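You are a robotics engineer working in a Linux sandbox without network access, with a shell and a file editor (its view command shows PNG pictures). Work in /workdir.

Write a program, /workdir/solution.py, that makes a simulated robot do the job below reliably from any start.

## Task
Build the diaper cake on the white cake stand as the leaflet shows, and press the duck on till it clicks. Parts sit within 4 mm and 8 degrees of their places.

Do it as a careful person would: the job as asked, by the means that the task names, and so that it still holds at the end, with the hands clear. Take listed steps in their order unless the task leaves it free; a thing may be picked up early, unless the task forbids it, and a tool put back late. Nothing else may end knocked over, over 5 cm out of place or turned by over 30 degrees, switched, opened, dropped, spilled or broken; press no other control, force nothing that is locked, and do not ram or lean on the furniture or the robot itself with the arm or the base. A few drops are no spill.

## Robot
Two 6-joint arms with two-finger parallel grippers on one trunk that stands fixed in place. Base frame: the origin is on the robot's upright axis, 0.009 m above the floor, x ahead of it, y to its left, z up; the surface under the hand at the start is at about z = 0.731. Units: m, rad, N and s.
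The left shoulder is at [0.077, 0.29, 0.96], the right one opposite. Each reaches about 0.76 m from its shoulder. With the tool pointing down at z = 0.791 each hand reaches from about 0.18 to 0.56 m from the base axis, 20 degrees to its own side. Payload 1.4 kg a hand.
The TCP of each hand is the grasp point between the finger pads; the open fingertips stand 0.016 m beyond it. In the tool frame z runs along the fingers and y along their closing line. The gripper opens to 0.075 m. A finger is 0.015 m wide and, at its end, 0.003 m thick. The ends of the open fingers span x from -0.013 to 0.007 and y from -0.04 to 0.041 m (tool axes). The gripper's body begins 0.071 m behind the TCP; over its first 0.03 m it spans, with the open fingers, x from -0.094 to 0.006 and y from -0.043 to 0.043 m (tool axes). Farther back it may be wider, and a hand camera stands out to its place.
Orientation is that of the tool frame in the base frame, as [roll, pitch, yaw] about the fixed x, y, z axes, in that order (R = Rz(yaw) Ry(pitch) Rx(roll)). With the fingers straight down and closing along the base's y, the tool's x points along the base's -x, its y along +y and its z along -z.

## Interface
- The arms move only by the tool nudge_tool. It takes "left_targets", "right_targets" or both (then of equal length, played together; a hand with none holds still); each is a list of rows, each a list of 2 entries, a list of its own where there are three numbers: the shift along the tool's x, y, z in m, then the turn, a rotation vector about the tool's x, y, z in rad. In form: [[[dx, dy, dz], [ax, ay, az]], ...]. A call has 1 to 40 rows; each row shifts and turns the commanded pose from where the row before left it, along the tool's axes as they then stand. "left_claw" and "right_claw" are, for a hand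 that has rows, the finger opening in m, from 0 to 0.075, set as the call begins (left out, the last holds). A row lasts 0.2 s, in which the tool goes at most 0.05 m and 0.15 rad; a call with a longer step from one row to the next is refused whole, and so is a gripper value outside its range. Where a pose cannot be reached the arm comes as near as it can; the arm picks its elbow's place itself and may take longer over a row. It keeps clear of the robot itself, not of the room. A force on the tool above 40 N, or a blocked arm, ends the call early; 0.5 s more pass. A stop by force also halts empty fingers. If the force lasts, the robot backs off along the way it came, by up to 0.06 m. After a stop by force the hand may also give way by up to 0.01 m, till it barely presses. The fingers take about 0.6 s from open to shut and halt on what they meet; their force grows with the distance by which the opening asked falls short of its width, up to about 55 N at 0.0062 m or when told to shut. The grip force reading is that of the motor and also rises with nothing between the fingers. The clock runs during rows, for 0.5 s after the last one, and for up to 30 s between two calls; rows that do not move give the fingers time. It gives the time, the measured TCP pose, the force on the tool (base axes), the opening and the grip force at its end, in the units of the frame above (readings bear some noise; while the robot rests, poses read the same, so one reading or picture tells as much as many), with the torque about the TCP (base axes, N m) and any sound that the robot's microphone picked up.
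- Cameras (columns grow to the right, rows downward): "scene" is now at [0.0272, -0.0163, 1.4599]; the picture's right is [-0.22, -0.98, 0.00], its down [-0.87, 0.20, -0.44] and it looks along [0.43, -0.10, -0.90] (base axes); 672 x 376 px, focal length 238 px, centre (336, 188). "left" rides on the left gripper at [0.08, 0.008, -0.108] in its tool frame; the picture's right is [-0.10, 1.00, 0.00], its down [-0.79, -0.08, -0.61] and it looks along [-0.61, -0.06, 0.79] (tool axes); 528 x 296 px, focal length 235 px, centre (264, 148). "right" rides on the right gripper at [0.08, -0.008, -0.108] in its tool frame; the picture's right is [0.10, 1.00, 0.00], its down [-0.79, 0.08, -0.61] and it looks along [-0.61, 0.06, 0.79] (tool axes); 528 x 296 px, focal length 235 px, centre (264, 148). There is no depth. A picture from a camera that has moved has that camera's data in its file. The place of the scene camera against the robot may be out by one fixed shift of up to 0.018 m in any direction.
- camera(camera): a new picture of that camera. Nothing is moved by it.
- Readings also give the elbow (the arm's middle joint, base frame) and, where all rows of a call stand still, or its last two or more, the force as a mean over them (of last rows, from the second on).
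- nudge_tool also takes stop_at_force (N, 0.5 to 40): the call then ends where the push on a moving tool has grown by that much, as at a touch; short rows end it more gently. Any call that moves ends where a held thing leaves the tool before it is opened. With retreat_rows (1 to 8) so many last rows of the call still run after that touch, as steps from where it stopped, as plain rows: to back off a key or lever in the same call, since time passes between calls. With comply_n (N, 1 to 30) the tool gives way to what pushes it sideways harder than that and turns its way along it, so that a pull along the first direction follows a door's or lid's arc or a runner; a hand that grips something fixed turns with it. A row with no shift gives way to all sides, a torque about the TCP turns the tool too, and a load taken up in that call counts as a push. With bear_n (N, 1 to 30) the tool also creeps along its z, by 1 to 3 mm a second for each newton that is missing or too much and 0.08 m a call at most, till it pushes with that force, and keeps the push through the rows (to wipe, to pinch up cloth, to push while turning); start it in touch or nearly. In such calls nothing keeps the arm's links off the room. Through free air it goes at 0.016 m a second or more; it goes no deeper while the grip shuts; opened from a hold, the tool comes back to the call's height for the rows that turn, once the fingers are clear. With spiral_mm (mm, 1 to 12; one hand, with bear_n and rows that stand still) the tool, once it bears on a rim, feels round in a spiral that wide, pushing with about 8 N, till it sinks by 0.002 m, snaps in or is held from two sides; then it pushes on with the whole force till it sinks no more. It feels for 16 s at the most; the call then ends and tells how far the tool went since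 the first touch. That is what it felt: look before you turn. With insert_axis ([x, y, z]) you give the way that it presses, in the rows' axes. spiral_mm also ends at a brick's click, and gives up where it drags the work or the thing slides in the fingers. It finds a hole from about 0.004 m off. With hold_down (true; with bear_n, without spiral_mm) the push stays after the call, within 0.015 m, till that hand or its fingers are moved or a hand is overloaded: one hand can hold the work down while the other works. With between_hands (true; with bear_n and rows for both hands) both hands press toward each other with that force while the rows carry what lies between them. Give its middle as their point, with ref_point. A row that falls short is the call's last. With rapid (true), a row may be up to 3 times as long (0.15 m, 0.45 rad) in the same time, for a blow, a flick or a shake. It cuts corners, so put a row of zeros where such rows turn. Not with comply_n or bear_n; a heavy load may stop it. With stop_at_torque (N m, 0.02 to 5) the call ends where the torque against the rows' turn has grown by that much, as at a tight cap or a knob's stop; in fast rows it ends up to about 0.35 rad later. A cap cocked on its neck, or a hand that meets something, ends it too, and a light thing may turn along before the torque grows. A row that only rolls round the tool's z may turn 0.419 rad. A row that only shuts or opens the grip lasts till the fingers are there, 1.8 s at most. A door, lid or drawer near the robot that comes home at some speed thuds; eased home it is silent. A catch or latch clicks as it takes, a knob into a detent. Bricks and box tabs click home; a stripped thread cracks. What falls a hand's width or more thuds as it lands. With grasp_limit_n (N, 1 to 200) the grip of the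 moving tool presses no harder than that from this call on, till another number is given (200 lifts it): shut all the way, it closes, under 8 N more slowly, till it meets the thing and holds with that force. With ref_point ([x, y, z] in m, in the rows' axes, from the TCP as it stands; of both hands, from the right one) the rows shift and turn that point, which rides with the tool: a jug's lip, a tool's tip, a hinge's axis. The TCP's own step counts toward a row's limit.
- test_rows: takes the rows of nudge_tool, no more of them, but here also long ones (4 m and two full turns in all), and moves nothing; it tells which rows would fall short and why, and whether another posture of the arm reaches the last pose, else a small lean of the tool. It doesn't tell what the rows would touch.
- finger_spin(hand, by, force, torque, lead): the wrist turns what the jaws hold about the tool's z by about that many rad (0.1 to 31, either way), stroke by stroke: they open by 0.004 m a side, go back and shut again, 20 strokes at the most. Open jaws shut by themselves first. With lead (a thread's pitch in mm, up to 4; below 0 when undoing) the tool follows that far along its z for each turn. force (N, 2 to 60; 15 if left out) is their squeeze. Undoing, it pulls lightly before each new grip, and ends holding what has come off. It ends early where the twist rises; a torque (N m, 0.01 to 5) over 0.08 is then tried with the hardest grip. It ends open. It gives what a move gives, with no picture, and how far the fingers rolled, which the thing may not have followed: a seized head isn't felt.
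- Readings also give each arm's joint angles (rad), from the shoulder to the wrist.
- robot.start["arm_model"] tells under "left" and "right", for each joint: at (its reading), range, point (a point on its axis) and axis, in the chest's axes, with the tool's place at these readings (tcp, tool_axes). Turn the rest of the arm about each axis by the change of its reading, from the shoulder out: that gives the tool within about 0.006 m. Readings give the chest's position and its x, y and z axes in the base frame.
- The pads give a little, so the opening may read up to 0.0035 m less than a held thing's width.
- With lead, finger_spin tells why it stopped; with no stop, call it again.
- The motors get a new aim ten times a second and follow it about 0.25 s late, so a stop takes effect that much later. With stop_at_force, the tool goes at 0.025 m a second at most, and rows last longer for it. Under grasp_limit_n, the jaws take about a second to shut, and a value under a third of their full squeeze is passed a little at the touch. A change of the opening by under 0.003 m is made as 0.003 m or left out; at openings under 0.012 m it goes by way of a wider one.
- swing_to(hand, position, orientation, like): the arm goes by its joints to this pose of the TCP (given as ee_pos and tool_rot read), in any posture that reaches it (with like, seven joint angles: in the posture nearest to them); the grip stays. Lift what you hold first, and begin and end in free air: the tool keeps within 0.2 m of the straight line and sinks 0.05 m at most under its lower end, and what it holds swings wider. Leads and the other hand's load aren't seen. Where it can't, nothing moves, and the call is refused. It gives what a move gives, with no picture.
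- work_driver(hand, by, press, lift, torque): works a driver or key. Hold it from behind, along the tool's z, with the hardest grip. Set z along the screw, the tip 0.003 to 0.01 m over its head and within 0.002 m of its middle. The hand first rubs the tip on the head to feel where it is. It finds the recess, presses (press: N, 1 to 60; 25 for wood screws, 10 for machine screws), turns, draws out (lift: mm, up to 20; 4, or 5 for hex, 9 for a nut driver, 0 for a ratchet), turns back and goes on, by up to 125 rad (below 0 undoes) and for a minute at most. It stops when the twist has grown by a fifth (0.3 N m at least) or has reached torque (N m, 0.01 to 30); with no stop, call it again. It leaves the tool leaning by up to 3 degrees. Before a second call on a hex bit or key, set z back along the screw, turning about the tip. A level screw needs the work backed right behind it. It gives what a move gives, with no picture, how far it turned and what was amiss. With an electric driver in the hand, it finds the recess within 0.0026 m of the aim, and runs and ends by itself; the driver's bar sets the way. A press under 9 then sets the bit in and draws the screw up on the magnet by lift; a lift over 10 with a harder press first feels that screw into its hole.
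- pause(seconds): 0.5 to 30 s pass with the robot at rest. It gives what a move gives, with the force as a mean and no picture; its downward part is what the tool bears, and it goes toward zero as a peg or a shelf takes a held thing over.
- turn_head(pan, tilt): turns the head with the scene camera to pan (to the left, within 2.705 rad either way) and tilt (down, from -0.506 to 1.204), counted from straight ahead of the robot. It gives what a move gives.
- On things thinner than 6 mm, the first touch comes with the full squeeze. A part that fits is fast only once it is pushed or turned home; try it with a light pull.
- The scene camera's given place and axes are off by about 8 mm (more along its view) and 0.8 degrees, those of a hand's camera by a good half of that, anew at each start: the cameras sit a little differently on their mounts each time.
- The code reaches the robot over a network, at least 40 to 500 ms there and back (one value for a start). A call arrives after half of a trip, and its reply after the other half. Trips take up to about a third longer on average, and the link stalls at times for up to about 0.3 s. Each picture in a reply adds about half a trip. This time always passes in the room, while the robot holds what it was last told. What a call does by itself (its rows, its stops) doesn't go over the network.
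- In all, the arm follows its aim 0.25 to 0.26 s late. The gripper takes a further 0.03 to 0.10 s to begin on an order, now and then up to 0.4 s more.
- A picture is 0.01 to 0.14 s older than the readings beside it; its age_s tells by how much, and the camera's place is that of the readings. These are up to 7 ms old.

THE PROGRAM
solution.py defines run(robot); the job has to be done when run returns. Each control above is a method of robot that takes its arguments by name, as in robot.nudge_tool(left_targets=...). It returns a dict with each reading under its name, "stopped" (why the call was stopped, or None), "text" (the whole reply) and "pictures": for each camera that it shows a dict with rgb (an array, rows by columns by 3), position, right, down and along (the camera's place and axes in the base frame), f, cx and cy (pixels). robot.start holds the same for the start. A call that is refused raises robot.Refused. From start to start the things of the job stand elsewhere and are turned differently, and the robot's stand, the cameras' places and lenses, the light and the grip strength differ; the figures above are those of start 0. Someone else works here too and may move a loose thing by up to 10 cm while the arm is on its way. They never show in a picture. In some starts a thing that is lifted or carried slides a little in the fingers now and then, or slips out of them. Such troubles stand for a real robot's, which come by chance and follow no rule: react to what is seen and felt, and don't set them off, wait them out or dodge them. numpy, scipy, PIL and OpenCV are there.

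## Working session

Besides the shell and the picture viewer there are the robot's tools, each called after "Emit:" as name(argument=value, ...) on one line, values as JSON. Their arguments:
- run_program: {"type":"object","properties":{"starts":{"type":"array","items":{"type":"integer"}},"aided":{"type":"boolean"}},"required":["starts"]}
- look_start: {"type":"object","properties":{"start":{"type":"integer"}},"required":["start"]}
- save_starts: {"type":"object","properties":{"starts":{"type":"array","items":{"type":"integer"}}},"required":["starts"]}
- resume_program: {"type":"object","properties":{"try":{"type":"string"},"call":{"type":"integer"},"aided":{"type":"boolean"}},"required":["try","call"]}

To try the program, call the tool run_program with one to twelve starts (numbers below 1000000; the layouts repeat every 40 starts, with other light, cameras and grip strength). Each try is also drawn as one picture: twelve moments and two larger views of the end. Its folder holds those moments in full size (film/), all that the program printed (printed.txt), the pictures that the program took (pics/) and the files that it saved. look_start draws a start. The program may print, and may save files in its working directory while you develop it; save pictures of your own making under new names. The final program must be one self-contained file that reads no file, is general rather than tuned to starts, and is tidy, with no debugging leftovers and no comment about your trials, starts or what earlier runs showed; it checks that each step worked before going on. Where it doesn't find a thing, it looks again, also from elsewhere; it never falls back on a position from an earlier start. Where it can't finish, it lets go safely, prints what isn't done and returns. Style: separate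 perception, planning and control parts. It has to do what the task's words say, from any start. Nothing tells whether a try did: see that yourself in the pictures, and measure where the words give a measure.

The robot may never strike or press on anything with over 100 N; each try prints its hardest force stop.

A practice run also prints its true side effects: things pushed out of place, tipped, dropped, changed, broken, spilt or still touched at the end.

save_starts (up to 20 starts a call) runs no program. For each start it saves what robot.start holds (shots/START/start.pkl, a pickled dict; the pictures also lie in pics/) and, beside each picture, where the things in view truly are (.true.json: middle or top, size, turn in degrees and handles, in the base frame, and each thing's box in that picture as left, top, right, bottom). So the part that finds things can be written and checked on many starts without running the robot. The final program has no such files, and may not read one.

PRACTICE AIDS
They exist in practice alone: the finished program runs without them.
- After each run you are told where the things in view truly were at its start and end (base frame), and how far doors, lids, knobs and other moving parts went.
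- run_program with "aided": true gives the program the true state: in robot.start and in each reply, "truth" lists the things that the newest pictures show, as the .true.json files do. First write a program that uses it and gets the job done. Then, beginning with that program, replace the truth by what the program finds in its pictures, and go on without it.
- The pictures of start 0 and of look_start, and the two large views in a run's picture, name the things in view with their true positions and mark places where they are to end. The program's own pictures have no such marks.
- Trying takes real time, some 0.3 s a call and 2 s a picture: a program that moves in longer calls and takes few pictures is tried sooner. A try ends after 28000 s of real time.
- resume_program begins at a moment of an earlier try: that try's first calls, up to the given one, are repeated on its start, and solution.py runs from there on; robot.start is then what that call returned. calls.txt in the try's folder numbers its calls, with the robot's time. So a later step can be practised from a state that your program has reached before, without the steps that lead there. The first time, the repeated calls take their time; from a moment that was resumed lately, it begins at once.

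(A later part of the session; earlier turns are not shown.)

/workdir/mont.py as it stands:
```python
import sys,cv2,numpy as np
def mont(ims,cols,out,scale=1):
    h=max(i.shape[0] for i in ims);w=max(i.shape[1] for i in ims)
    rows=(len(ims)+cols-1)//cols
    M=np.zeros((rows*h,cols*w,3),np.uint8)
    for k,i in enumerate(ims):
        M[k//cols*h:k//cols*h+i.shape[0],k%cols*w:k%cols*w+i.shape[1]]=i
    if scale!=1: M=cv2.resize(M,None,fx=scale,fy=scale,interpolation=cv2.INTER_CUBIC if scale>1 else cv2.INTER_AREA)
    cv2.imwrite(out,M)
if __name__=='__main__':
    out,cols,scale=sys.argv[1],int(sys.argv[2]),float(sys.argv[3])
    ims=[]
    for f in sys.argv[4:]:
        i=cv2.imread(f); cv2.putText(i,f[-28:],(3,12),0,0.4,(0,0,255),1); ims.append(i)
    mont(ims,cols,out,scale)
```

Emit:
run_program(starts=[3000,3001,3002,3003,3004,3005,3006,3007,3008,3009,3010,3011])

```text
start 3000: the program ran to its end; ended at 1200 s after 722 calls; force stops 0; side effects: none; picture: runs/055_start3000/film.png
truly, at the start (base frame, m): cake stand middle [0.416, -0.068, 0.854], turned -81.0 degrees; ribbon band middle [0.392, 0.151, 0.772], turned -72.0 degrees; cake tier middle [0.602, -0.319, 0.771], turned -108.0 degrees; diaper roll middle [0.563, 0.052, 0.792], turned 46.0 degrees; diaper roll middle [0.219, -0.057, 0.792], turned 58.0 degrees; diaper roll middle [0.251, 0.181, 0.792], turned 180.0 degrees; diaper roll middle [0.223, 0.286, 0.792], turned 176.0 degrees; diaper roll middle [0.22, 0.025, 0.792], turned -163.0 degrees; diaper roll middle [0.466, 0.333, 0.792], turned -98.0 degrees; diaper roll middle [0.332, 0.39, 0.792], turned -73.0 degrees; terry roll middle [0.379, -0.459, 0.792], turned -146.0 degrees; terry roll middle [0.424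, -0.327, 0.792], turned 55.0 degrees; terry roll middle [0.388, -0.564, 0.792], turned -34.0 degrees; terry roll middle [0.287, -0.418, 0.792], turned 24.0 degrees; duck topper middle [0.296, -0.32, 0.766], turned -27.0 degrees; diaper cake leaflet middle [0.726, 0.135, 0.882], turned -82.0 degrees
truly, at the end (base frame, m): cake stand middle [0.416, -0.068, 0.854], turned -81.0 degrees; ribbon band middle [0.417, -0.066, 0.788], turned 153.0 degrees; cake tier middle [0.417, -0.067, 0.877], turned 152.0 degrees; diaper roll middle [0.393, -0.113, 0.813], turned -58.0 degrees; diaper roll middle [0.377, -0.033, 0.813], turned 67.0 degrees; diaper roll middle [0.367, -0.077, 0.813], turned 126.0 degrees; diaper roll middle [0.418, -0.019, 0.813], turned -155.0 degrees; terry roll middle [0.408, -0.04, 0.902], turned -147.0 degrees; terry roll middle [0.425, -0.097, 0.902], turned 141.0 degrees; terry roll middle [0.446, -0.058, 0.902], turned 30.0 degrees; terry roll middle [0.388, -0.078, 0.902], turned 88.0 degrees; duck topper middle [0.416, -0.067, 0.981], turned 150.0 degrees; wide purple spool middle [0.241, 0.563, 0.784], turned 6.0 degrees; wide pink spool middle [0.234, 0.63, 0.784], turned 6.0 degrees; wide teal spool middle [0.227, 0.697, 0.784], turned 6.0 degrees; narrow yellow spool middle [0.366, 0.569, 0.784], turned 6.0 degrees
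The cake is built and the duck has clicked.

start 3001: the program ran to its end; ended at 1312 s after 728 calls; force stops 0; side effects: none; picture: runs/055_start3001/film.png
truly, at the start (base frame, m): cake stand middle [0.56, -0.016, 0.852], turned -72.0 degrees; ribbon band middle [0.591, 0.233, 0.77], turned -90.0 degrees; cake tier middle [0.649, -0.324, 0.769], turned -20.0 degrees; diaper roll middle [0.445, 0.155, 0.789], turned -96.0 degrees; diaper roll middle [0.378, 0.317, 0.789], turned 145.0 degrees; diaper roll middle [0.385, -0.158, 0.789], turned 137.0 degrees; diaper roll middle [0.342, 0.113, 0.789], turned -92.0 degrees; diaper roll middle [0.513, 0.386, 0.789], turned -113.0 degrees; diaper roll middle [0.389, 0.049, 0.789], turned -21.0 degrees; diaper roll middle [0.357, 0.199, 0.789], turned -138.0 degrees; terry roll middle [0.434, -0.399, 0.789], turned -80.0 degrees; terry roll middle [0.549, -0.193, 0.789], turned 36.0 degrees; terry roll middle [0.477, -0.228, 0.789], turned 88.0 degrees; terry roll middle [0.46, -0.299, 0.789], turned -87.0 degrees; duck topper middle [0.383, -0.255, 0.763], turned 59.0 degrees
truly, at the end (base frame, m): cake stand middle [0.56, -0.015, 0.852], turned -72.0 degrees; ribbon band middle [0.56, -0.012, 0.786], turned 153.0 degrees; cake tier middle [0.56, -0.014, 0.875], turned 151.0 degrees; diaper roll middle [0.562, 0.034, 0.81], turned -124.0 degrees; diaper roll middle [0.511, -0.023, 0.81], turned 33.0 degrees; diaper roll middle [0.523, 0.017, 0.81], turned -108.0 degrees; diaper roll middle [0.538, -0.061, 0.81], turned -47.0 degrees; terry roll middle [0.531, -0.026, 0.899], turned -47.0 degrees; terry roll middle [0.589, -0.006, 0.899], turned 54.0 degrees; terry roll middle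 [0.548, 0.014, 0.899], turned 103.0 degrees; terry roll middle [0.57, -0.043, 0.899], turned -34.0 degrees; duck topper middle [0.559, -0.015, 0.979], turned 155.0 degrees; wide purple spool middle [0.341, 0.615, 0.781], turned 8.0 degrees; wide pink spool middle [0.332, 0.682, 0.781], turned 8.0 degrees; wide teal spool middle [0.323, 0.749, 0.781], turned 8.0 degrees; spool rest middle [0.327, 0.715, 0.754], turned -82.0 degrees
The cake is built and the duck has clicked.

start 3002: the program ran to its end; ended at 1397 s after 851 calls; force stops 0; side effects: none; picture: runs/055_start3002/film.png
truly, at the start (base frame, m): cake stand middle [0.536, -0.124, 0.852], turned -98.0 degrees; ribbon band middle [0.672, 0.167, 0.77], turned -37.0 degrees; cake tier middle [0.5, -0.376, 0.769], turned -120.0 degrees; diaper roll middle [0.519, 0.045, 0.79], turned 26.0 degrees; diaper roll middle [0.397, 0.013, 0.79], turned 48.0 degrees; diaper roll middle [0.314, -0.105, 0.79], turned -141.0 degrees; diaper roll middle [0.41, 0.13, 0.79], turned -107.0 degrees; diaper roll middle [0.535, 0.238, 0.79], turned -149.0 degrees; diaper roll middle [0.706, 0.004, 0.79], turned -58.0 degrees; diaper roll middle [0.478, 0.307, 0.79], turned -95.0 degrees; terry roll middle [0.513, -0.566, 0.79], turned -12.0 degrees; terry roll middle [0.318, -0.285, 0.79], turned 165.0 degrees; terry roll middle [0.375, -0.149, 0.79], turned 176.0 degrees; terry roll middle [0.247, -0.497, 0.79], turned -2.0 degrees; duck topper middle [0.351, -0.395, 0.764], turned 90.0 degrees
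truly, at the end (base frame, m): cake stand middle [0.537, -0.123, 0.852], turned -98.0 degrees; ribbon band middle [0.538, -0.121, 0.786], turned 138.0 degrees; cake tier middle [0.537, -0.122, 0.875], turned 139.0 degrees; diaper roll middle [0.506, -0.161, 0.811], turned 166.0 degrees; diaper roll middle [0.55, -0.075, 0.811], turned -165.0 degrees; diaper roll middle [0.488, -0.12, 0.811], turned -130.0 degrees; diaper roll middle [0.508, -0.082, 0.811], turned -108.0 degrees; terry roll middle [0.568, -0.121, 0.9], turned 29.0 degrees; terry roll middle [0.535, -0.094, 0.9], turned 179.0 degrees; terry roll middle [0.537, -0.154, 0.9], turned -163.0 degrees; terry roll middle [0.506, -0.126, 0.9], turned 66.0 degrees; duck topper middle [0.536, -0.123, 0.979], turned 142.0 degrees
The cake is built and the duck has clicked.

start 3003: the program ran to its end; ended at 1530 s after 812 calls; force stops 0; side effects: none; picture: runs/055_start3003/film.png
truly, at the start (base frame, m): cake stand middle [0.466, -0.084, 0.849], turned -77.0 degrees; ribbon band middle [0.492, 0.135, 0.767], turned 94.0 degrees; cake tier middle [0.596, -0.261, 0.766], turned -88.0 degrees; diaper roll middle [0.638, -0.012, 0.786], turned 37.0 degrees; diaper roll middle [0.311, -0.049, 0.786], turned 80.0 degrees; diaper roll middle [0.345, -0.18, 0.786], turned 107.0 degrees; diaper roll middle [0.318, 0.232, 0.786], turned -12.0 degrees; diaper roll middle [0.278, 0.122, 0.786], turned -97.0 degrees; diaper roll middle [0.404, 0.267, 0.786], turned -125.0 degrees; diaper roll middle [0.224, 0.241, 0.786], turned -162.0 degrees; terry roll middle [0.648, -0.414, 0.786], turned -175.0 degrees; terry roll middle [0.414, -0.383, 0.786], turned -165.0 degrees; terry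 roll middle [0.445, -0.555, 0.786], turned -68.0 degrees; terry roll middle [0.466, -0.453, 0.786], turned -132.0 degrees; duck topper middle [0.561, -0.432, 0.76], turned 60.0 degrees
truly, at the end (base frame, m): cake stand middle [0.466, -0.084, 0.849], turned -77.0 degrees; ribbon band middle [0.468, -0.084, 0.783], turned 73.0 degrees; cake tier middle [0.467, -0.084, 0.872], turned 71.0 degrees; diaper roll middle [0.492, -0.04, 0.807], turned 49.0 degrees; diaper roll middle [0.451, -0.037, 0.807], turned 144.0 degrees; diaper roll middle [0.42, -0.069, 0.807], turned -136.0 degrees; diaper roll middle [0.424, -0.111, 0.807], turned -135.0 degrees; diaper roll middle [0.461, -0.134, 0.807], turned 133.0 degrees; terry roll middle [0.481, -0.111, 0.896], turned -84.0 degrees; terry roll middle [0.437, -0.096, 0.896], turned -123.0 degrees; terry roll middle [0.494, -0.071, 0.896], turned -8.0 degrees; terry roll middle [0.453, -0.057, 0.896], turned -137.0 degrees; duck topper middle [0.466, -0.083, 0.976], turned 70.0 degrees; wide purple spool middle [0.219, 0.54, 0.778], turned 13.0 degrees; wide pink spool middle [0.204, 0.606, 0.778], turned 13.0 degrees; wide teal spool middle [0.188, 0.672, 0.778], turned 13.0 degrees
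The cake is built and the duck has clicked.

start 3004: the program ran to its end; ended at 1220 s after 692 calls; force stops 0; side effects: none; picture: runs/055_start3004/film.png
truly, at the start (base frame, m): cake stand middle [0.59, -0.182, 0.841], turned 97.0 degrees; ribbon band middle [0.599, 0.072, 0.759], turned 134.0 degrees; cake tier middle [0.602, -0.435, 0.758], turned 2.0 degrees; diaper roll middle [0.401, -0.193, 0.778], turned -180.0 degrees; diaper roll middle [0.627, 0.24, 0.778], turned 159.0 degrees; diaper roll middle [0.367, 0.029, 0.778], turned 177.0 degrees; diaper roll middle [0.356, 0.269, 0.778], turned 168.0 degrees; diaper roll middle [0.634, 0.325, 0.778], turned -178.0 degrees; diaper roll middle [0.511, 0.256, 0.778], turned -156.0 degrees; diaper roll middle [0.334, 0.113, 0.778], turned 83.0 degrees; terry roll middle [0.491, -0.485, 0.778], turned 136.0 degrees; terry roll middle [0.358, -0.341, 0.778], turned 126.0 degrees; terry roll middle [0.439, -0.376, 0.778], turned -156.0 degrees; terry roll middle [0.401, -0.505, 0.778], turned -132.0 degrees; duck topper middle [0.601, -0.586, 0.752], turned -172.0 degrees; wide purple spool middle [0.416, 0.504, 0.77], turned 2.0 degrees
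truly, at the end (base frame, m): cake stand middle [0.59, -0.182, 0.841], turned 97.0 degrees; ribbon band middle [0.592, -0.179, 0.775], turned 148.0 degrees; cake tier middle [0.591, -0.182, 0.864], turned 146.0 degrees; diaper roll middle [0.541, -0.186, 0.799], turned 89.0 degrees; diaper roll middle [0.564, -0.224, 0.799], turned 114.0 degrees; diaper roll middle [0.596, -0.133, 0.799], turned 146.0 degrees; diaper roll middle [0.555, -0.147, 0.799], turned -180.0 degrees; terry roll middle [0.619, -0.176, 0.888], turned 174.0 degrees; terry roll middle [0.583, -0.152, 0.888], turned 134.0 degrees; terry roll middle [0.561, -0.188, 0.888], turned -134.0 degrees; terry roll middle [0.596, -0.212, 0.888], turned -56.0 degrees; duck topper middle [0.589, -0.182, 0.968], turned 147.0 degrees; wide purple spool middle [0.416, 0.504, 0.77], turned 2.0 degrees; wide pink spool middle [0.414, 0.571, 0.77], turned 2.0 degrees; wide teal spool middle [0.411, 0.639, 0.77], turned 2.0 degrees; spool rest middle [0.412, 0.605, 0.743], turned -88.0 degrees
The cake is built and the duck has clicked.

start 3005: the program ran to its end; ended at 1266 s after 686 calls; force stops 0; side effects: none; picture: runs/055_start3005/film.png
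truly, at the start (base frame, m): cake stand middle [0.507, 0.084, 0.852], turned -84.0 degrees; ribbon band middle [0.577, 0.336, 0.77], turned 5.0 degrees; cake tier middle [0.659, -0.145, 0.769], turned 159.0 degrees; diaper roll middle [0.438, 0.248, 0.789], turned -80.0 degrees; diaper roll middle [0.358, 0.043, 0.789], turned 176.0 degrees; diaper roll middle [0.532, 0.466, 0.789], turned -163.0 degrees; diaper roll middle [0.325, 0.188, 0.789], turned -169.0 degrees; diaper roll middle [0.354, 0.321, 0.789], turned 81.0 degrees; diaper roll middle [0.316, 0.456, 0.789], turned -109.0 degrees; diaper roll middle [0.39, 0.508, 0.789], turned -26.0 degrees; terry roll middle [0.668, 0.046, 0.789], turned 24.0 degrees; terry roll middle [0.389, -0.162, 0.789], turned 39.0 degrees; terry roll middle [0.514, -0.291, 0.789], turned 51.0 degrees; terry roll middle [0.35, 0.118, 0.789], turned -25.0 degrees; duck topper middle [0.5, -0.15, 0.763], turned -62.0 degrees
truly, at the end (base frame, m): cake stand middle [0.507, 0.084, 0.852], turned -84.0 degrees; ribbon band middle [0.509, 0.083, 0.786], turned 70.0 degrees; cake tier middle [0.507, 0.084, 0.875], turned 75.0 degrees; diaper roll middle [0.464, 0.057, 0.81], turned 167.0 degrees; diaper roll middle [0.5, 0.035, 0.81], turned 144.0 degrees; diaper roll middle [0.489, 0.131, 0.81], turned 28.0 degrees; diaper roll middle [0.459, 0.101, 0.81], turned -118.0 degrees; terry roll middle [0.479, 0.069, 0.899], turned 17.0 degrees; terry roll middle [0.521, 0.058, 0.899], turned 127.0 degrees; terry roll middle [0.492, 0.112, 0.899], turned -26.0 degrees; duck topper middle [0.507, 0.085, 0.979], turned 70.0 degrees; wide purple spool middle [0.338, 0.733, 0.781], turned 6.0 degrees; wide pink spool middle [0.331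, 0.8, 0.781], turned 6.0 degrees
The cake is built and the duck has clicked.

start 3006: the program ran to its end; ended at 1176 s after 628 calls; force stops 0; side effects: none; picture: runs/055_start3006/film.png
truly, at the start (base frame, m): cake stand middle [0.447, -0.168, 0.844], turned -96.0 degrees; ribbon band middle [0.575, 0.131, 0.762], turned -98.0 degrees; cake tier middle [0.607, -0.347, 0.761], turned 175.0 degrees; diaper roll middle [0.321, 0.0, 0.781], turned -155.0 degrees; diaper roll middle [0.517, 0.341, 0.781], turned 40.0 degrees; diaper roll middle [0.295, -0.131, 0.781], turned 55.0 degrees; diaper roll middle [0.463, 0.002, 0.781], turned 138.0 degrees; diaper roll middle [0.596, -0.014, 0.781], turned 1.0 degrees; diaper roll middle [0.328, 0.19, 0.781], turned 89.0 degrees; diaper roll middle [0.408, 0.263, 0.781], turned -121.0 degrees; terry roll middle [0.236, -0.226, 0.781], turned 85.0 degrees; terry roll middle [0.386, 0.074, 0.781], turned -139.0 degrees; terry roll middle [0.393, -0.332, 0.781], turned 167.0 degrees; terry roll middle [0.44, -0.499, 0.781], turned 10.0 degrees; duck topper middle [0.207, -0.49, 0.755], turned 17.0 degrees
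truly, at the end (base frame, m): cake stand middle [0.447, -0.168, 0.844], turned -96.0 degrees; ribbon band middle [0.449, -0.167, 0.778], turned 140.0 degrees; cake tier middle [0.447, -0.167, 0.867], turned 138.0 degrees; diaper roll middle [0.413, -0.206, 0.802], turned 73.0 degrees; diaper roll middle [0.417, -0.128, 0.802], turned 23.0 degrees; diaper roll middle [0.458, -0.121, 0.802], turned 55.0 degrees; diaper roll middle [0.397, -0.167, 0.802], turned 66.0 degrees; terry roll middle [0.445, -0.139, 0.891], turned 134.0 degrees; terry roll middle [0.449, -0.198, 0.891], turned -128.0 degrees; terry roll middle [0.416, -0.171, 0.891], turned 173.0 degrees; terry roll middle [0.477, -0.166, 0.891], turned 57.0 degrees; duck topper middle [0.446, -0.167, 0.971], turned 139.0 degrees; wide purple spool middle [0.442, 0.53, 0.773], turned -11.0 degrees; wide pink spool middle [0.455, 0.596, 0.773], turned -11.0 degrees; wide teal spool middle [0.467, 0.662, 0.773], turned -11.0 degrees; spool rest middle [0.461, 0.629, 0.746], turned -101.0 degrees
The cake is built and the duck has clicked.

start 3007: the program ran to its end; ended at 1218 s after 667 calls; force stops 0; side effects: none; picture: runs/055_start3007/film.png
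truly, at the start (base frame, m): cake stand middle [0.512, 0.056, 0.839], turned -177.0 degrees; ribbon band middle [0.529, 0.272, 0.757], turned -97.0 degrees; cake tier middle [0.707, -0.161, 0.756], turned 145.0 degrees; diaper roll middle [0.375, 0.259, 0.776], turned 33.0 degrees; diaper roll middle [0.294, 0.161, 0.776], turned -87.0 degrees; diaper roll middle [0.354, 0.084, 0.776], turned 74.0 degrees; diaper roll middle [0.371, -0.05, 0.776], turned 31.0 degrees; diaper roll middle [0.277, 0.227, 0.776], turned -176.0 degrees; diaper roll middle [0.422, 0.402, 0.776], turned -9.0 degrees; diaper roll middle [0.3, 0.344, 0.776], turned -102.0 degrees; terry roll middle [0.349, -0.232, 0.776], turned 47.0 degrees; terry roll middle [0.517, -0.346, 0.776], turned 21.0 degrees; terry roll middle [0.359, -0.135, 0.776], turned -16.0 degrees; terry roll middle [0.35, -0.311, 0.776], turned 172.0 degrees; duck topper middle [0.461, -0.163, 0.751], turned -148.0 degrees
truly, at the end (base frame, m): cake stand middle [0.512, 0.056, 0.839], turned -177.0 degrees; ribbon band middle [0.513, 0.059, 0.773], turned 142.0 degrees; cake tier middle [0.513, 0.058, 0.862], turned 141.0 degrees; diaper roll middle [0.481, 0.016, 0.797], turned 58.0 degrees; diaper roll middle [0.523, 0.008, 0.797], turned 83.0 degrees; diaper roll middle [0.482, 0.096, 0.797], turned 123.0 degrees; diaper roll middle [0.463, 0.058, 0.797], turned 119.0 degrees; terry roll middle [0.508, 0.087, 0.886], turned 57.0 degrees; terry roll middle [0.516, 0.025, 0.886], turned 61.0 degrees; terry roll middle [0.543, 0.058, 0.886], turned 42.0 degrees; terry roll middle [0.482, 0.052, 0.886], turned -131.0 degrees; duck topper middle [0.511, 0.057, 0.966], turned 140.0 degrees; wide purple spool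 middle [0.349, 0.683, 0.768], turned 2.0 degrees; wide pink spool middle [0.346, 0.75, 0.768], turned 2.0 degrees; narrow yellow spool middle [0.474, 0.681, 0.768], turned 2.0 degrees; spool rest middle [0.345, 0.784, 0.741], turned -88.0 degrees
The cake is built and the duck has clicked.

start 3008: the program ran to its end; ended at 1444 s after 875 calls; force stops 0; side effects: none; picture: runs/055_start3008/film.png
truly, at the start (base frame, m): cake stand middle [0.541, -0.095, 0.854], turned -94.0 degrees; ribbon band middle [0.648, 0.274, 0.771], turned -8.0 degrees; cake tier middle [0.614, -0.328, 0.77], turned -141.0 degrees; diaper roll middle [0.431, 0.111, 0.791], turned 167.0 degrees; diaper roll middle [0.451, 0.234, 0.791], turned 154.0 degrees; diaper roll middle [0.347, 0.292, 0.791], turned 35.0 degrees; diaper roll middle [0.658, 0.079, 0.791], turned -52.0 degrees; diaper roll middle [0.317, 0.015, 0.791], turned 25.0 degrees; diaper roll middle [0.361, 0.12, 0.791], turned 48.0 degrees; diaper roll middle [0.502, 0.306, 0.791], turned -23.0 degrees; terry roll middle [0.436, -0.327, 0.791], turned 90.0 degrees; terry roll middle [0.248, -0.395, 0.791], turned -17.0 degrees; terry roll middle [0.325, -0.477, 0.791], turned -178.0 degrees; terry roll middle [0.36, -0.259, 0.791], turned 171.0 degrees; duck topper middle [0.497, -0.479, 0.765], turned 54.0 degrees
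truly, at the end (base frame, m): cake stand middle [0.541, -0.095, 0.854], turned -94.0 degrees; ribbon band middle [0.543, -0.096, 0.787], turned 80.0 degrees; cake tier middle [0.542, -0.095, 0.876], turned 82.0 degrees; diaper roll middle [0.561, -0.048, 0.812], turned 137.0 degrees; diaper roll middle [0.492, -0.085, 0.812], turned 64.0 degrees; diaper roll middle [0.504, -0.127, 0.812], turned -23.0 degrees; diaper roll middle [0.545, -0.144, 0.812], turned 72.0 degrees; diaper roll middle [0.518, -0.051, 0.812], turned -55.0 degrees; terry roll middle [0.567, -0.079, 0.901], turned 123.0 degrees; terry roll middle [0.516, -0.113, 0.901], turned 98.0 degrees; terry roll middle [0.558, -0.12, 0.901], turned -117.0 degrees; terry roll middle [0.523, -0.069, 0.901], turned -160.0 degrees; duck topper middle [0.541, -0.094, 0.981], turned 77.0 degrees; wide purple spool middle [0.509, 0.572, 0.783], turned -10.0 degrees
The cake is built and the duck has clicked.

start 3009: the program ran to its end; ended at 1111 s after 626 calls; force stops 0; side effects: none; picture: runs/055_start3009/film.png
truly, at the start (base frame, m): cake stand middle [0.508, -0.153, 0.847], turned -12.0 degrees; ribbon band middle [0.652, 0.057, 0.765], turned -88.0 degrees; cake tier middle [0.586, -0.387, 0.764], turned -9.0 degrees; diaper roll middle [0.677, -0.268, 0.784], turned -156.0 degrees; diaper roll middle [0.584, 0.263, 0.784], turned -33.0 degrees; diaper roll middle [0.487, 0.301, 0.784], turned 23.0 degrees; diaper roll middle [0.368, -0.045, 0.784], turned -121.0 degrees; diaper roll middle [0.502, 0.154, 0.784], turned 154.0 degrees; diaper roll middle [0.432, 0.091, 0.784], turned -67.0 degrees; diaper roll middle [0.587, 0.354, 0.784], turned 14.0 degrees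; terry roll middle [0.476, -0.371, 0.784], turned -96.0 degrees; terry roll middle [0.394, -0.306, 0.784], turned -72.0 degrees; terry roll middle [0.325, -0.399, 0.784], turned -43.0 degrees; terry roll middle [0.479, -0.001, 0.784], turned 171.0 degrees; duck topper middle [0.387, -0.502, 0.758], turned -148.0 degrees; wide purple spool middle [0.537, 0.519, 0.776], turned -9.0 degrees
truly, at the end (base frame, m): cake stand middle [0.508, -0.153, 0.847], turned -12.0 degrees; ribbon band middle [0.51, -0.155, 0.781], turned 44.0 degrees; cake tier middle [0.509, -0.153, 0.87], turned 43.0 degrees; diaper roll middle [0.473, -0.116, 0.805], turned -46.0 degrees; diaper roll middle [0.459, -0.156, 0.805], turned -49.0 degrees; diaper roll middle [0.48, -0.195, 0.805], turned -144.0 degrees; diaper roll middle [0.515, -0.103, 0.805], turned -49.0 degrees; terry roll middle [0.508, -0.184, 0.894], turned -27.0 degrees; terry roll middle [0.51, -0.123, 0.894], turned -67.0 degrees; terry roll middle [0.479, -0.152, 0.894], turned -23.0 degrees; duck topper middle [0.509, -0.153, 0.974], turned 43.0 degrees
The cake is built and the duck has clicked.

start 3010: the program ran to its end; ended at 670 s after 382 calls; force stops 0; side effects: cake diaper5 is still touched; picture: runs/055_start3010/film.png
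truly, at the start (base frame, m): cake stand middle [0.587, -0.14, 0.84], turned -18.0 degrees; ribbon band middle [0.645, 0.056, 0.758], turned -103.0 degrees; cake tier middle [0.63, -0.444, 0.757], turned -112.0 degrees; diaper roll middle [0.542, 0.177, 0.778], turned 86.0 degrees; diaper roll middle [0.415, 0.03, 0.778], turned -40.0 degrees; diaper roll middle [0.702, 0.173, 0.778], turned -173.0 degrees; diaper roll middle [0.345, -0.057, 0.778], turned -120.0 degrees; diaper roll middle [0.483, 0.126, 0.778], turned 79.0 degrees; diaper roll middle [0.47, 0.254, 0.778], turned -26.0 degrees; diaper roll middle [0.621, 0.308, 0.778], turned 2.0 degrees; terry roll middle [0.367, -0.208, 0.778], turned 42.0 degrees; terry roll middle [0.406, -0.138, 0.778], turned -60.0 degrees; terry roll middle [0.284, -0.434, 0.778], turned 71.0 degrees; terry roll middle [0.471, -0.341, 0.778], turned 159.0 degrees; duck topper middle [0.46, -0.596, 0.752], turned 84.0 degrees; wide purple spool middle [0.583, 0.511, 0.77], turned -13.0 degrees
truly, at the end (base frame, m): cake stand middle [0.579, -0.138, 0.84], turned -19.0 degrees; ribbon band middle [0.582, -0.152, 0.778], turned 127.0 degrees; cake tier middle [0.63, -0.444, 0.757], turned -112.0 degrees; diaper roll middle [0.542, 0.177, 0.778], turned 86.0 degrees; diaper roll middle [0.415, 0.03, 0.778], turned -40.0 degrees; diaper roll middle [0.702, 0.173, 0.778], turned -173.0 degrees; diaper roll middle [0.345, -0.057, 0.778], turned -120.0 degrees; diaper roll middle [0.546, -0.175, 0.781], turned 34.0 degrees; diaper roll middle [0.176, -0.474, 0.796], turned -142.0 degrees; diaper roll middle [0.627, -0.132, 0.799], turned -101.0 degrees; terry roll middle [0.367, -0.208, 0.778], turned 42.0 degrees; terry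 roll middle [0.406, -0.138, 0.778], turned -60.0 degrees; terry roll middle [0.284, -0.434, 0.778], turned 71.0 degrees; terry roll middle [0.471, -0.341, 0.778], turned 159.0 degrees; duck topper middle [0.46, -0.596, 0.752], turned 84.0 degrees
Setback: there is no way to the place of the diaper roll
Setback: the diaper roll does not go down into its place
Setback: the diaper roll cannot be set down as it is held
Setback: the diaper roll cannot be set down as it is held
Setback: the diaper roll cannot be set down as it is held
Setback: the diaper roll cannot be set down as it is held
Setback: the diaper roll cannot be set down as it is held
Setback: the diaper roll cannot be set down as it is held
Setback: the diaper roll cannot be set down as it is held
Setback: the diaper roll cannot be set down as it is held
Setback: the diaper roll cannot be set down as it is held
Setback: the diaper roll cannot be set down as it is held
Setback: the diaper roll cannot be set down as it is held
Setback: the diaper roll cannot be set down as it is held
Setback: the diaper roll cannot be set down as it is held
Setback: the diaper roll cannot be set down as it is held
Setback: the diaper roll cannot be set down as it is held
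Setback: the right arm did not get there: out of reach
Setback: the diaper roll cannot be set down as it is held
Setback: the diaper roll cannot be set down as it is held
Setback: the diaper roll cannot be set down as it is held
Setback: the right arm did not get there: out of reach
Setback: the diaper roll cannot be set down as it is held
Setback: the diaper roll cannot be set down as it is held
Setback: the diaper roll cannot be set down as it is held
Setback: the right arm did not get there: out of reach
Not done: ribbon band: 1 of 1 not in place; diaper roll: 6 of 7 not in place; cake tier: 1 of 1 not in place; terry roll: 4 of 4 not in place; duck topper: 1 of 1 not in place; the duck has not clicked

start 3011: the program ran to its end; ended at 4190 s after 1650 calls; force stops 0; side effects: cake duck on the floor; picture: runs/055_start3011/film.png
truly, at the start (base frame, m): cake stand middle [0.575, -0.056, 0.853], turned 92.0 degrees; ribbon band middle [0.607, 0.211, 0.771], turned -90.0 degrees; cake tier middle [0.678, -0.27, 0.77], turned -32.0 degrees; diaper roll middle [0.569, 0.344, 0.791], turned -58.0 degrees; diaper roll middle [0.399, -0.015, 0.791], turned -166.0 degrees; diaper roll middle [0.371, 0.359, 0.791], turned 90.0 degrees; diaper roll middle [0.406, 0.058, 0.791], turned -62.0 degrees; diaper roll middle [0.483, 0.093, 0.791], turned -51.0 degrees; diaper roll middle [0.472, 0.225, 0.791], turned -56.0 degrees; diaper roll middle [0.38, 0.132, 0.791], turned -101.0 degrees; terry roll middle [0.389, -0.257, 0.791], turned -25.0 degrees; terry roll middle [0.411, -0.161, 0.791], turned -99.0 degrees; terry roll middle [0.484, -0.301, 0.791], turned 170.0 degrees; terry roll middle [0.462, -0.38, 0.791], turned -160.0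 degrees; duck topper middle [0.575, -0.426, 0.765], turned 54.0 degrees; wide purple spool middle [0.442, 0.639, 0.783], turned 0.0 degrees
truly, at the end (base frame, m): cake stand middle [0.575, -0.056, 0.853], turned 92.0 degrees; ribbon band middle [0.576, -0.054, 0.787], turned 141.0 degrees; cake tier middle [0.575, -0.055, 0.876], turned 140.0 degrees; diaper roll middle [0.526, -0.055, 0.812], turned 33.0 degrees; diaper roll middle [0.543, -0.094, 0.812], turned -99.0 degrees; diaper roll middle [0.585, -0.008, 0.812], turned -65.0 degrees; diaper roll middle [0.544, -0.017, 0.812], turned -49.0 degrees; terry roll middle [0.545, -0.061, 0.901], turned -50.0 degrees; terry roll middle [0.569, -0.025, 0.901], turned -77.0 degrees; terry roll middle [0.607, -0.051, 0.901], turned -168.0 degrees; terry roll middle [0.578, -0.086, 0.901], turned -69.0 degrees; wide purple spool middle [0.442, 0.639, 0.783], turned 0.0 degrees; wide pink spool middle [0.442, 0.706, 0.783], turned 0.0 degrees
Setback: the duck topper has slipped out of the fingers
Setback: a duck topper is not to be seen
Setback: a duck topper is not to be seen
Setback: a duck topper is not to be seen
Setback: a duck topper is not to be seen
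Setback: a duck topper is not to be seen
Setback: a duck topper is not to be seen
Setback: a duck topper is not to be seen
Setback: a duck topper is not to be seen
Setback: a duck topper is not to be seen
Setback: a duck topper is not to be seen
Setback: a duck topper is not to be seen
Setback: a duck topper is not to be seen
Setback: a duck topper is not to be seen
Not done: duck topper: 1 of 1 not in place; the duck has not clicked
```

View /workdir/runs/055_start3010/film.png

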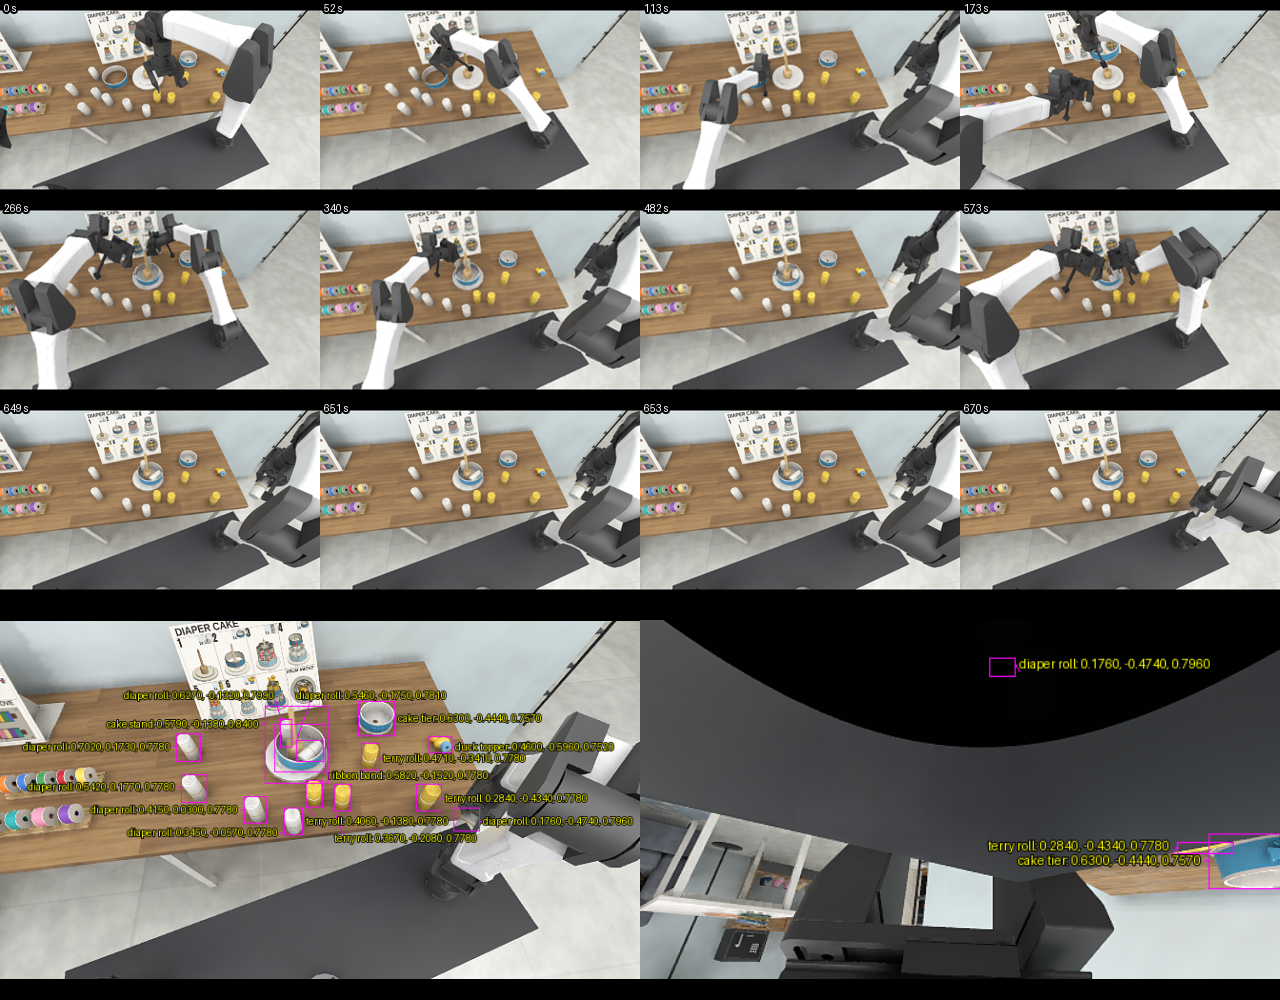

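```bash
cd /workdir && cat pc.py; ls runs/055_start3010 runs/055_start3010/pics | head -30; sed -n 1,12p runs/055_start3010/calls.txt | cut -c1-300; cat replay.py | head -60
```

```text
"""pc.py RUN START cols scale from to: montage of an unaided run's pictures by call number"""
import sys,glob,cv2
from mont import mont
run,n,cols,scale,a,b=int(sys.argv[1]),sys.argv[2],int(sys.argv[3]),float(sys.argv[4]),int(sys.argv[5]),int(sys.argv[6])
d=f'runs/{run:03d}_start{n}'
fs=sorted(glob.glob(d+'/pics/*.png'),key=lambda f:int(f.split('/')[-1].split('_')[0]))[3:]
calls=[int(l.split()[0]) for l in open(d+'/calls.txt') if 'camera' in l]
ims=[]
for c,f in zip(calls,fs):
    if a<=c<=b:
        i=cv2.imread(f);i=cv2.resize(i,(528,296)) if 'scene' in f else i
        cv2.putText(i,f'{c} '+f.split('/')[-1],(3,14),0,.5,(0,0,255),1);ims.append(i)
mont(ims,cols,'v/a.png',scale)
runs/055_start3010:
calls.txt
film
film.png
pics
printed.txt
solution.py

runs/055_start3010/pics:
000_left.json
000_left.png
000_right.json
000_right.png
000_scene.json
000_scene.png
002_left.json
002_left.png
004_left.json
004_left.png
008_right.json
008_right.png
010_right.json
010_right.png
013_scene.json
013_scene.png
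016_left.json
016_left.png
018_left.json
018_left.png
022_right.json
1 2.6 s nudge_tool
2 2.7 s camera
3 4.6 s nudge_tool
4 4.7 s camera
5 7.0 s nudge_tool
6 9.7 s nudge_tool
7 9.8 s camera
8 11.7 s nudge_tool
9 11.8 s camera
10 15.8 s nudge_tool
11 15.9 s camera
12 20.9 s nudge_tool
"""replay(run, start, upto): the Builder of a logged try, as it stood after that many calls (uses the try's own code)"""
import pickle,glob,json,cv2,numpy as np,importlib.util,os,sys
class End(BaseException): pass
class Play:
    class Refused(Exception): pass
    def __init__(s,d,upto):
        s.log=pickle.load(open(d+'/log.pkl','rb'))[0];s.i=0;s.upto=upto
        s.files=dict(zip([i for i,l in enumerate(s.log) if l[0]=='camera'][::-1],sorted(glob.glob(d+'/pics/*.png'),key=lambda f:int(f.split('/')[-1].split('_')[0]))[::-1]))
        s.start=pickle.load(open(d+'/start.pkl' if os.path.exists(d+'/start.pkl') else f"/workdir/shots/{d.split('start')[-1]}/start.pkl",'rb'))
    def __getattr__(s,name):
        def call(**kw):
            if s.i>=s.upto: raise End
            while name=='camera' and s.log[s.i][0]!='camera': s.i+=1;s.world.read(s.log[s.i-1][2])
            if name!='camera' and s.log[s.i][0]=='camera': return s.last
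            out=dict(s.log[s.i][2])
            if name=='camera':
                assert kw==s.log[s.i][1],(s.i,kw,s.log[s.i][1])
                f=s.files[s.i][:-4];j=json.load(open(f+'.json'));p=dict(s.start['pictures'][kw['camera']]);p['rgb']=cv2.imread(f+'.png')[...,::-1];out['pictures']={kw['camera']:p}
            else: s.last=out
            s.i+=1;return out
        return call
def replay(run,start,upto,code=None):
    d=glob.glob(f'/workdir/runs/{run:03d}_start{start}')[0]
    src=open(code or d+'/solution.py').read().split('import pickle, time, traceback')[0]
    import types;m=types.ModuleType('old');sys.modules['old']=m;exec(src,m.__dict__)
    r=Play(d,upto);b=m.Builder(r);r.world=b.world
    try: b.build()
    except End: pass
    return m,b
```

```bash
cd /workdir && grep -c camera runs/055_start3010/calls.txt; awk '$2>330' runs/055_start3010/calls.txt | awk '{printf "%s:%s%s ", $1,$2,substr($4,1,1)}'; python pc.py 55 3010 4 .75 195 300
```

```text
109
176:332.3n 177:334.0n 178:334.1c 179:339.9n 180:345.4n 181:345.5c 182:345.7c 183:346.1c 184:347.9n 185:349.2n 186:349.3c 187:349.7c 188:351.4n 189:353.0n 190:354.6n 191:356.3n 192:357.7n 193:359.5n 194:361.1n 195:362.6n 196:364.5n 197:364.6c 198:364.9c 199:366.1n 200:368.2n 201:370.1n 202:370.2c 203:370.8c 204:379.3n 205:383.2n 206:383.3c 207:383.6c 208:385.4n 209:387.0n 210:388.0n 211:389.4n 212:391.0n 213:392.4n 214:395.1n 215:396.7n 216:396.8c 217:403.9n 218:409.7n 219:409.8c 220:410.1c 221:410.3c 222:412.0n 223:413.3n 224:413.4c 225:413.6c 226:415.6n 227:417.0n 228:418.6n 229:420.1n 230:421.5n 231:422.7n 232:423.9n 233:424.1c 234:424.3c 235:426.3n 236:426.4c 237:426.6c 238:428.3n 239:430.0n 240:431.6n 241:433.2n 242:434.7n 243:436.3n 244:437.7n 245:439.0n 246:440.0n 247:440.1c 248:440.4c 249:441.6n 250:443.6n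 251:445.4n 252:445.5c 253:445.8c 254:451.4n 255:454.2n 256:454.4c 257:454.6c 258:456.4n 259:458.0n 260:459.6n 261:461.4n 262:463.0n 263:464.2n 264:465.5n 265:467.1n 266:468.1n 267:470.0n 268:472.8n 269:472.9c 270:474.9n 271:482.1n 272:483.6n 273:483.7c 274:491.3n 275:493.4n 276:493.5c 277:495.1n 278:496.9n 279:498.2n 280:499.2n 281:501.3n 282:503.1n 283:503.2c 284:509.3n 285:517.5n 286:517.6c 287:517.8c 288:519.5n 289:521.2n 290:522.6n 291:524.0n 292:525.5n 293:526.7n 294:529.7n 295:531.4n 296:531.5c 297:537.0n 298:542.4n 299:542.5c 300:542.7c 301:543.0c 302:544.8n 303:546.5n 304:548.1n 305:549.7n 306:551.4n 307:553.0n 308:554.6n 309:556.6n 310:557.8n 311:558.0c 312:558.5c 313:560.4n 314:562.0n 315:563.7n 316:565.5n 317:567.3n 318:569.2n 319:571.0n 320:572.6n 321:574.4n 322:577.2n 323:580.0n 324:581.1n 325:581.2c 326:581.7c 327:583.8n 328:585.4n 329:587.0n 330:588.7n 331:590.3n 332:592.0n 333:593.6n 334:595.3n 335:596.9n 336:599.5n 337:602.1n 338:603.2n 339:603.3c 340:603.7c 341:605.4n 342:607.1n 343:608.7n 344:610.3n 345:611.8n 346:614.0n 347:615.8n 348:617.0n 349:617.2c 350:617.4c 351:619.3n 352:620.9n 353:622.5n 354:624.1n 355:625.8n 356:627.2n 357:629.1n 358:631.5n 359:633.8n 360:635.2n 361:636.6n 362:641.9n 363:648.0n 364:648.1c 365:648.8c 366:649.4c 367:650.0c 368:650.5c 369:651.2c 370:651.8c 371:652.4c 372:653.0c 373:653.6c 374:654.1c 375:654.7c 376:662.3n 377:663.7n 378:665.4n 379:666.8n 380:668.0n 381:669.3n 382:670.4n 
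```

View /workdir/v/a.png

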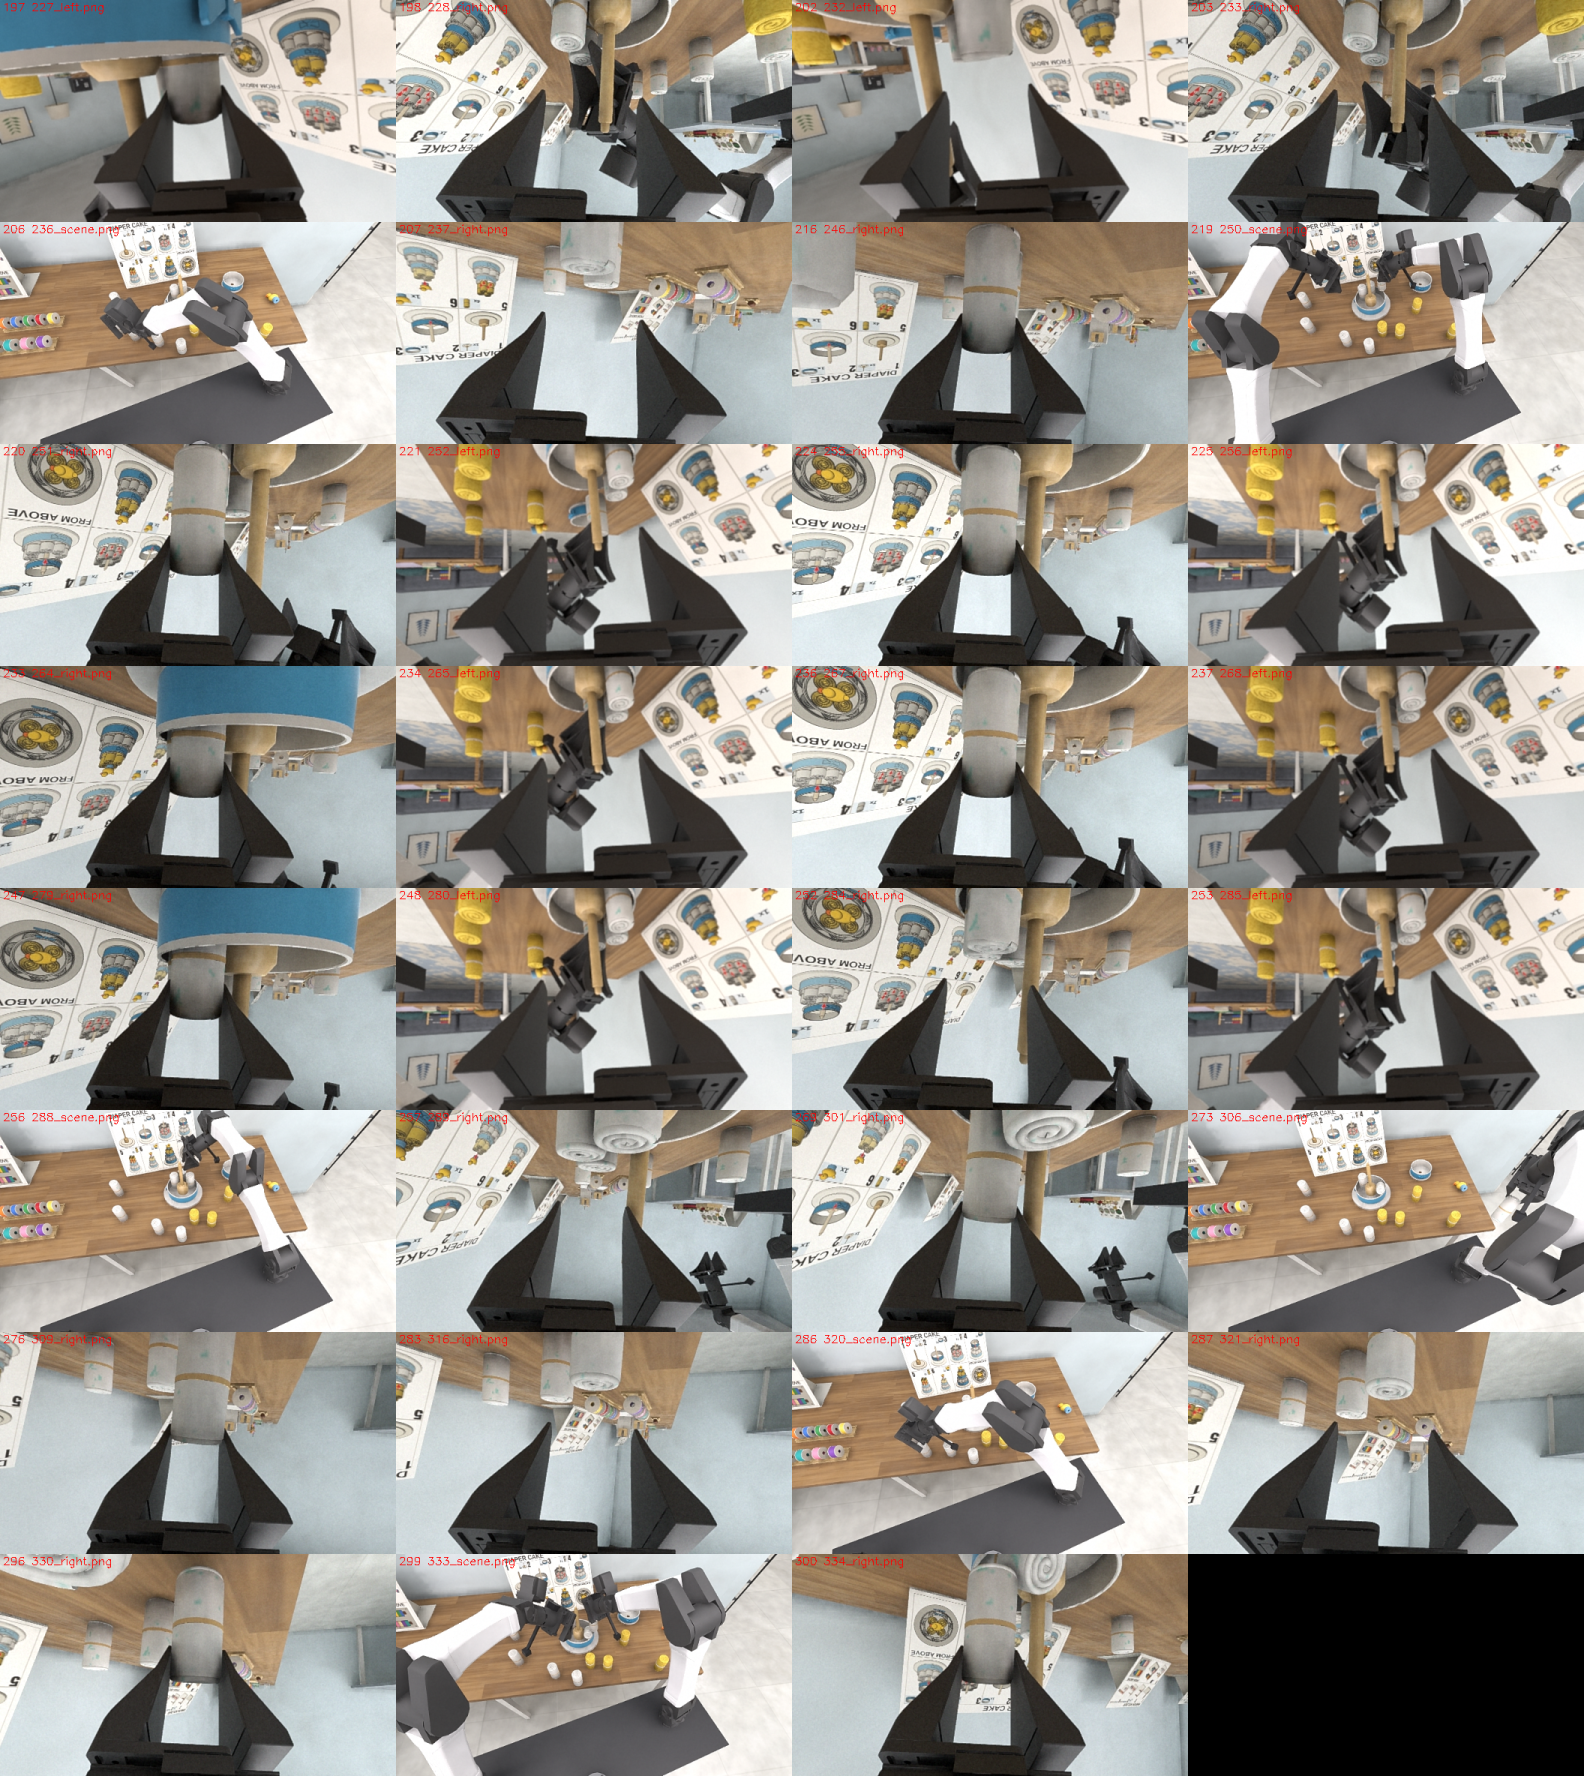

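```bash
cd /workdir && python - <<'E'
import cv2,numpy as np
from mont import mont
d='runs/055_start3010/pics/'
ims=[]
for f in ['279_right','284_right','285_left','289_right','301_right','334_right']:
    i=cv2.imread(d+f+'.png')[::-1,::-1].copy();cv2.putText(i,f,(3,14),0,.5,(0,0,255),1);ims.append(i)
for f in ['250_scene','288_scene','306_scene']:
    i=cv2.imread(d+f+'.png')[90:189,230:406];i=cv2.resize(i,(528,296),interpolation=cv2.INTER_CUBIC);cv2.putText(i,f,(3,14),0,.5,(0,0,255),1);ims.append(i)
mont(ims,3,'v/a.png',1)
E
```

```text
(no output)
```

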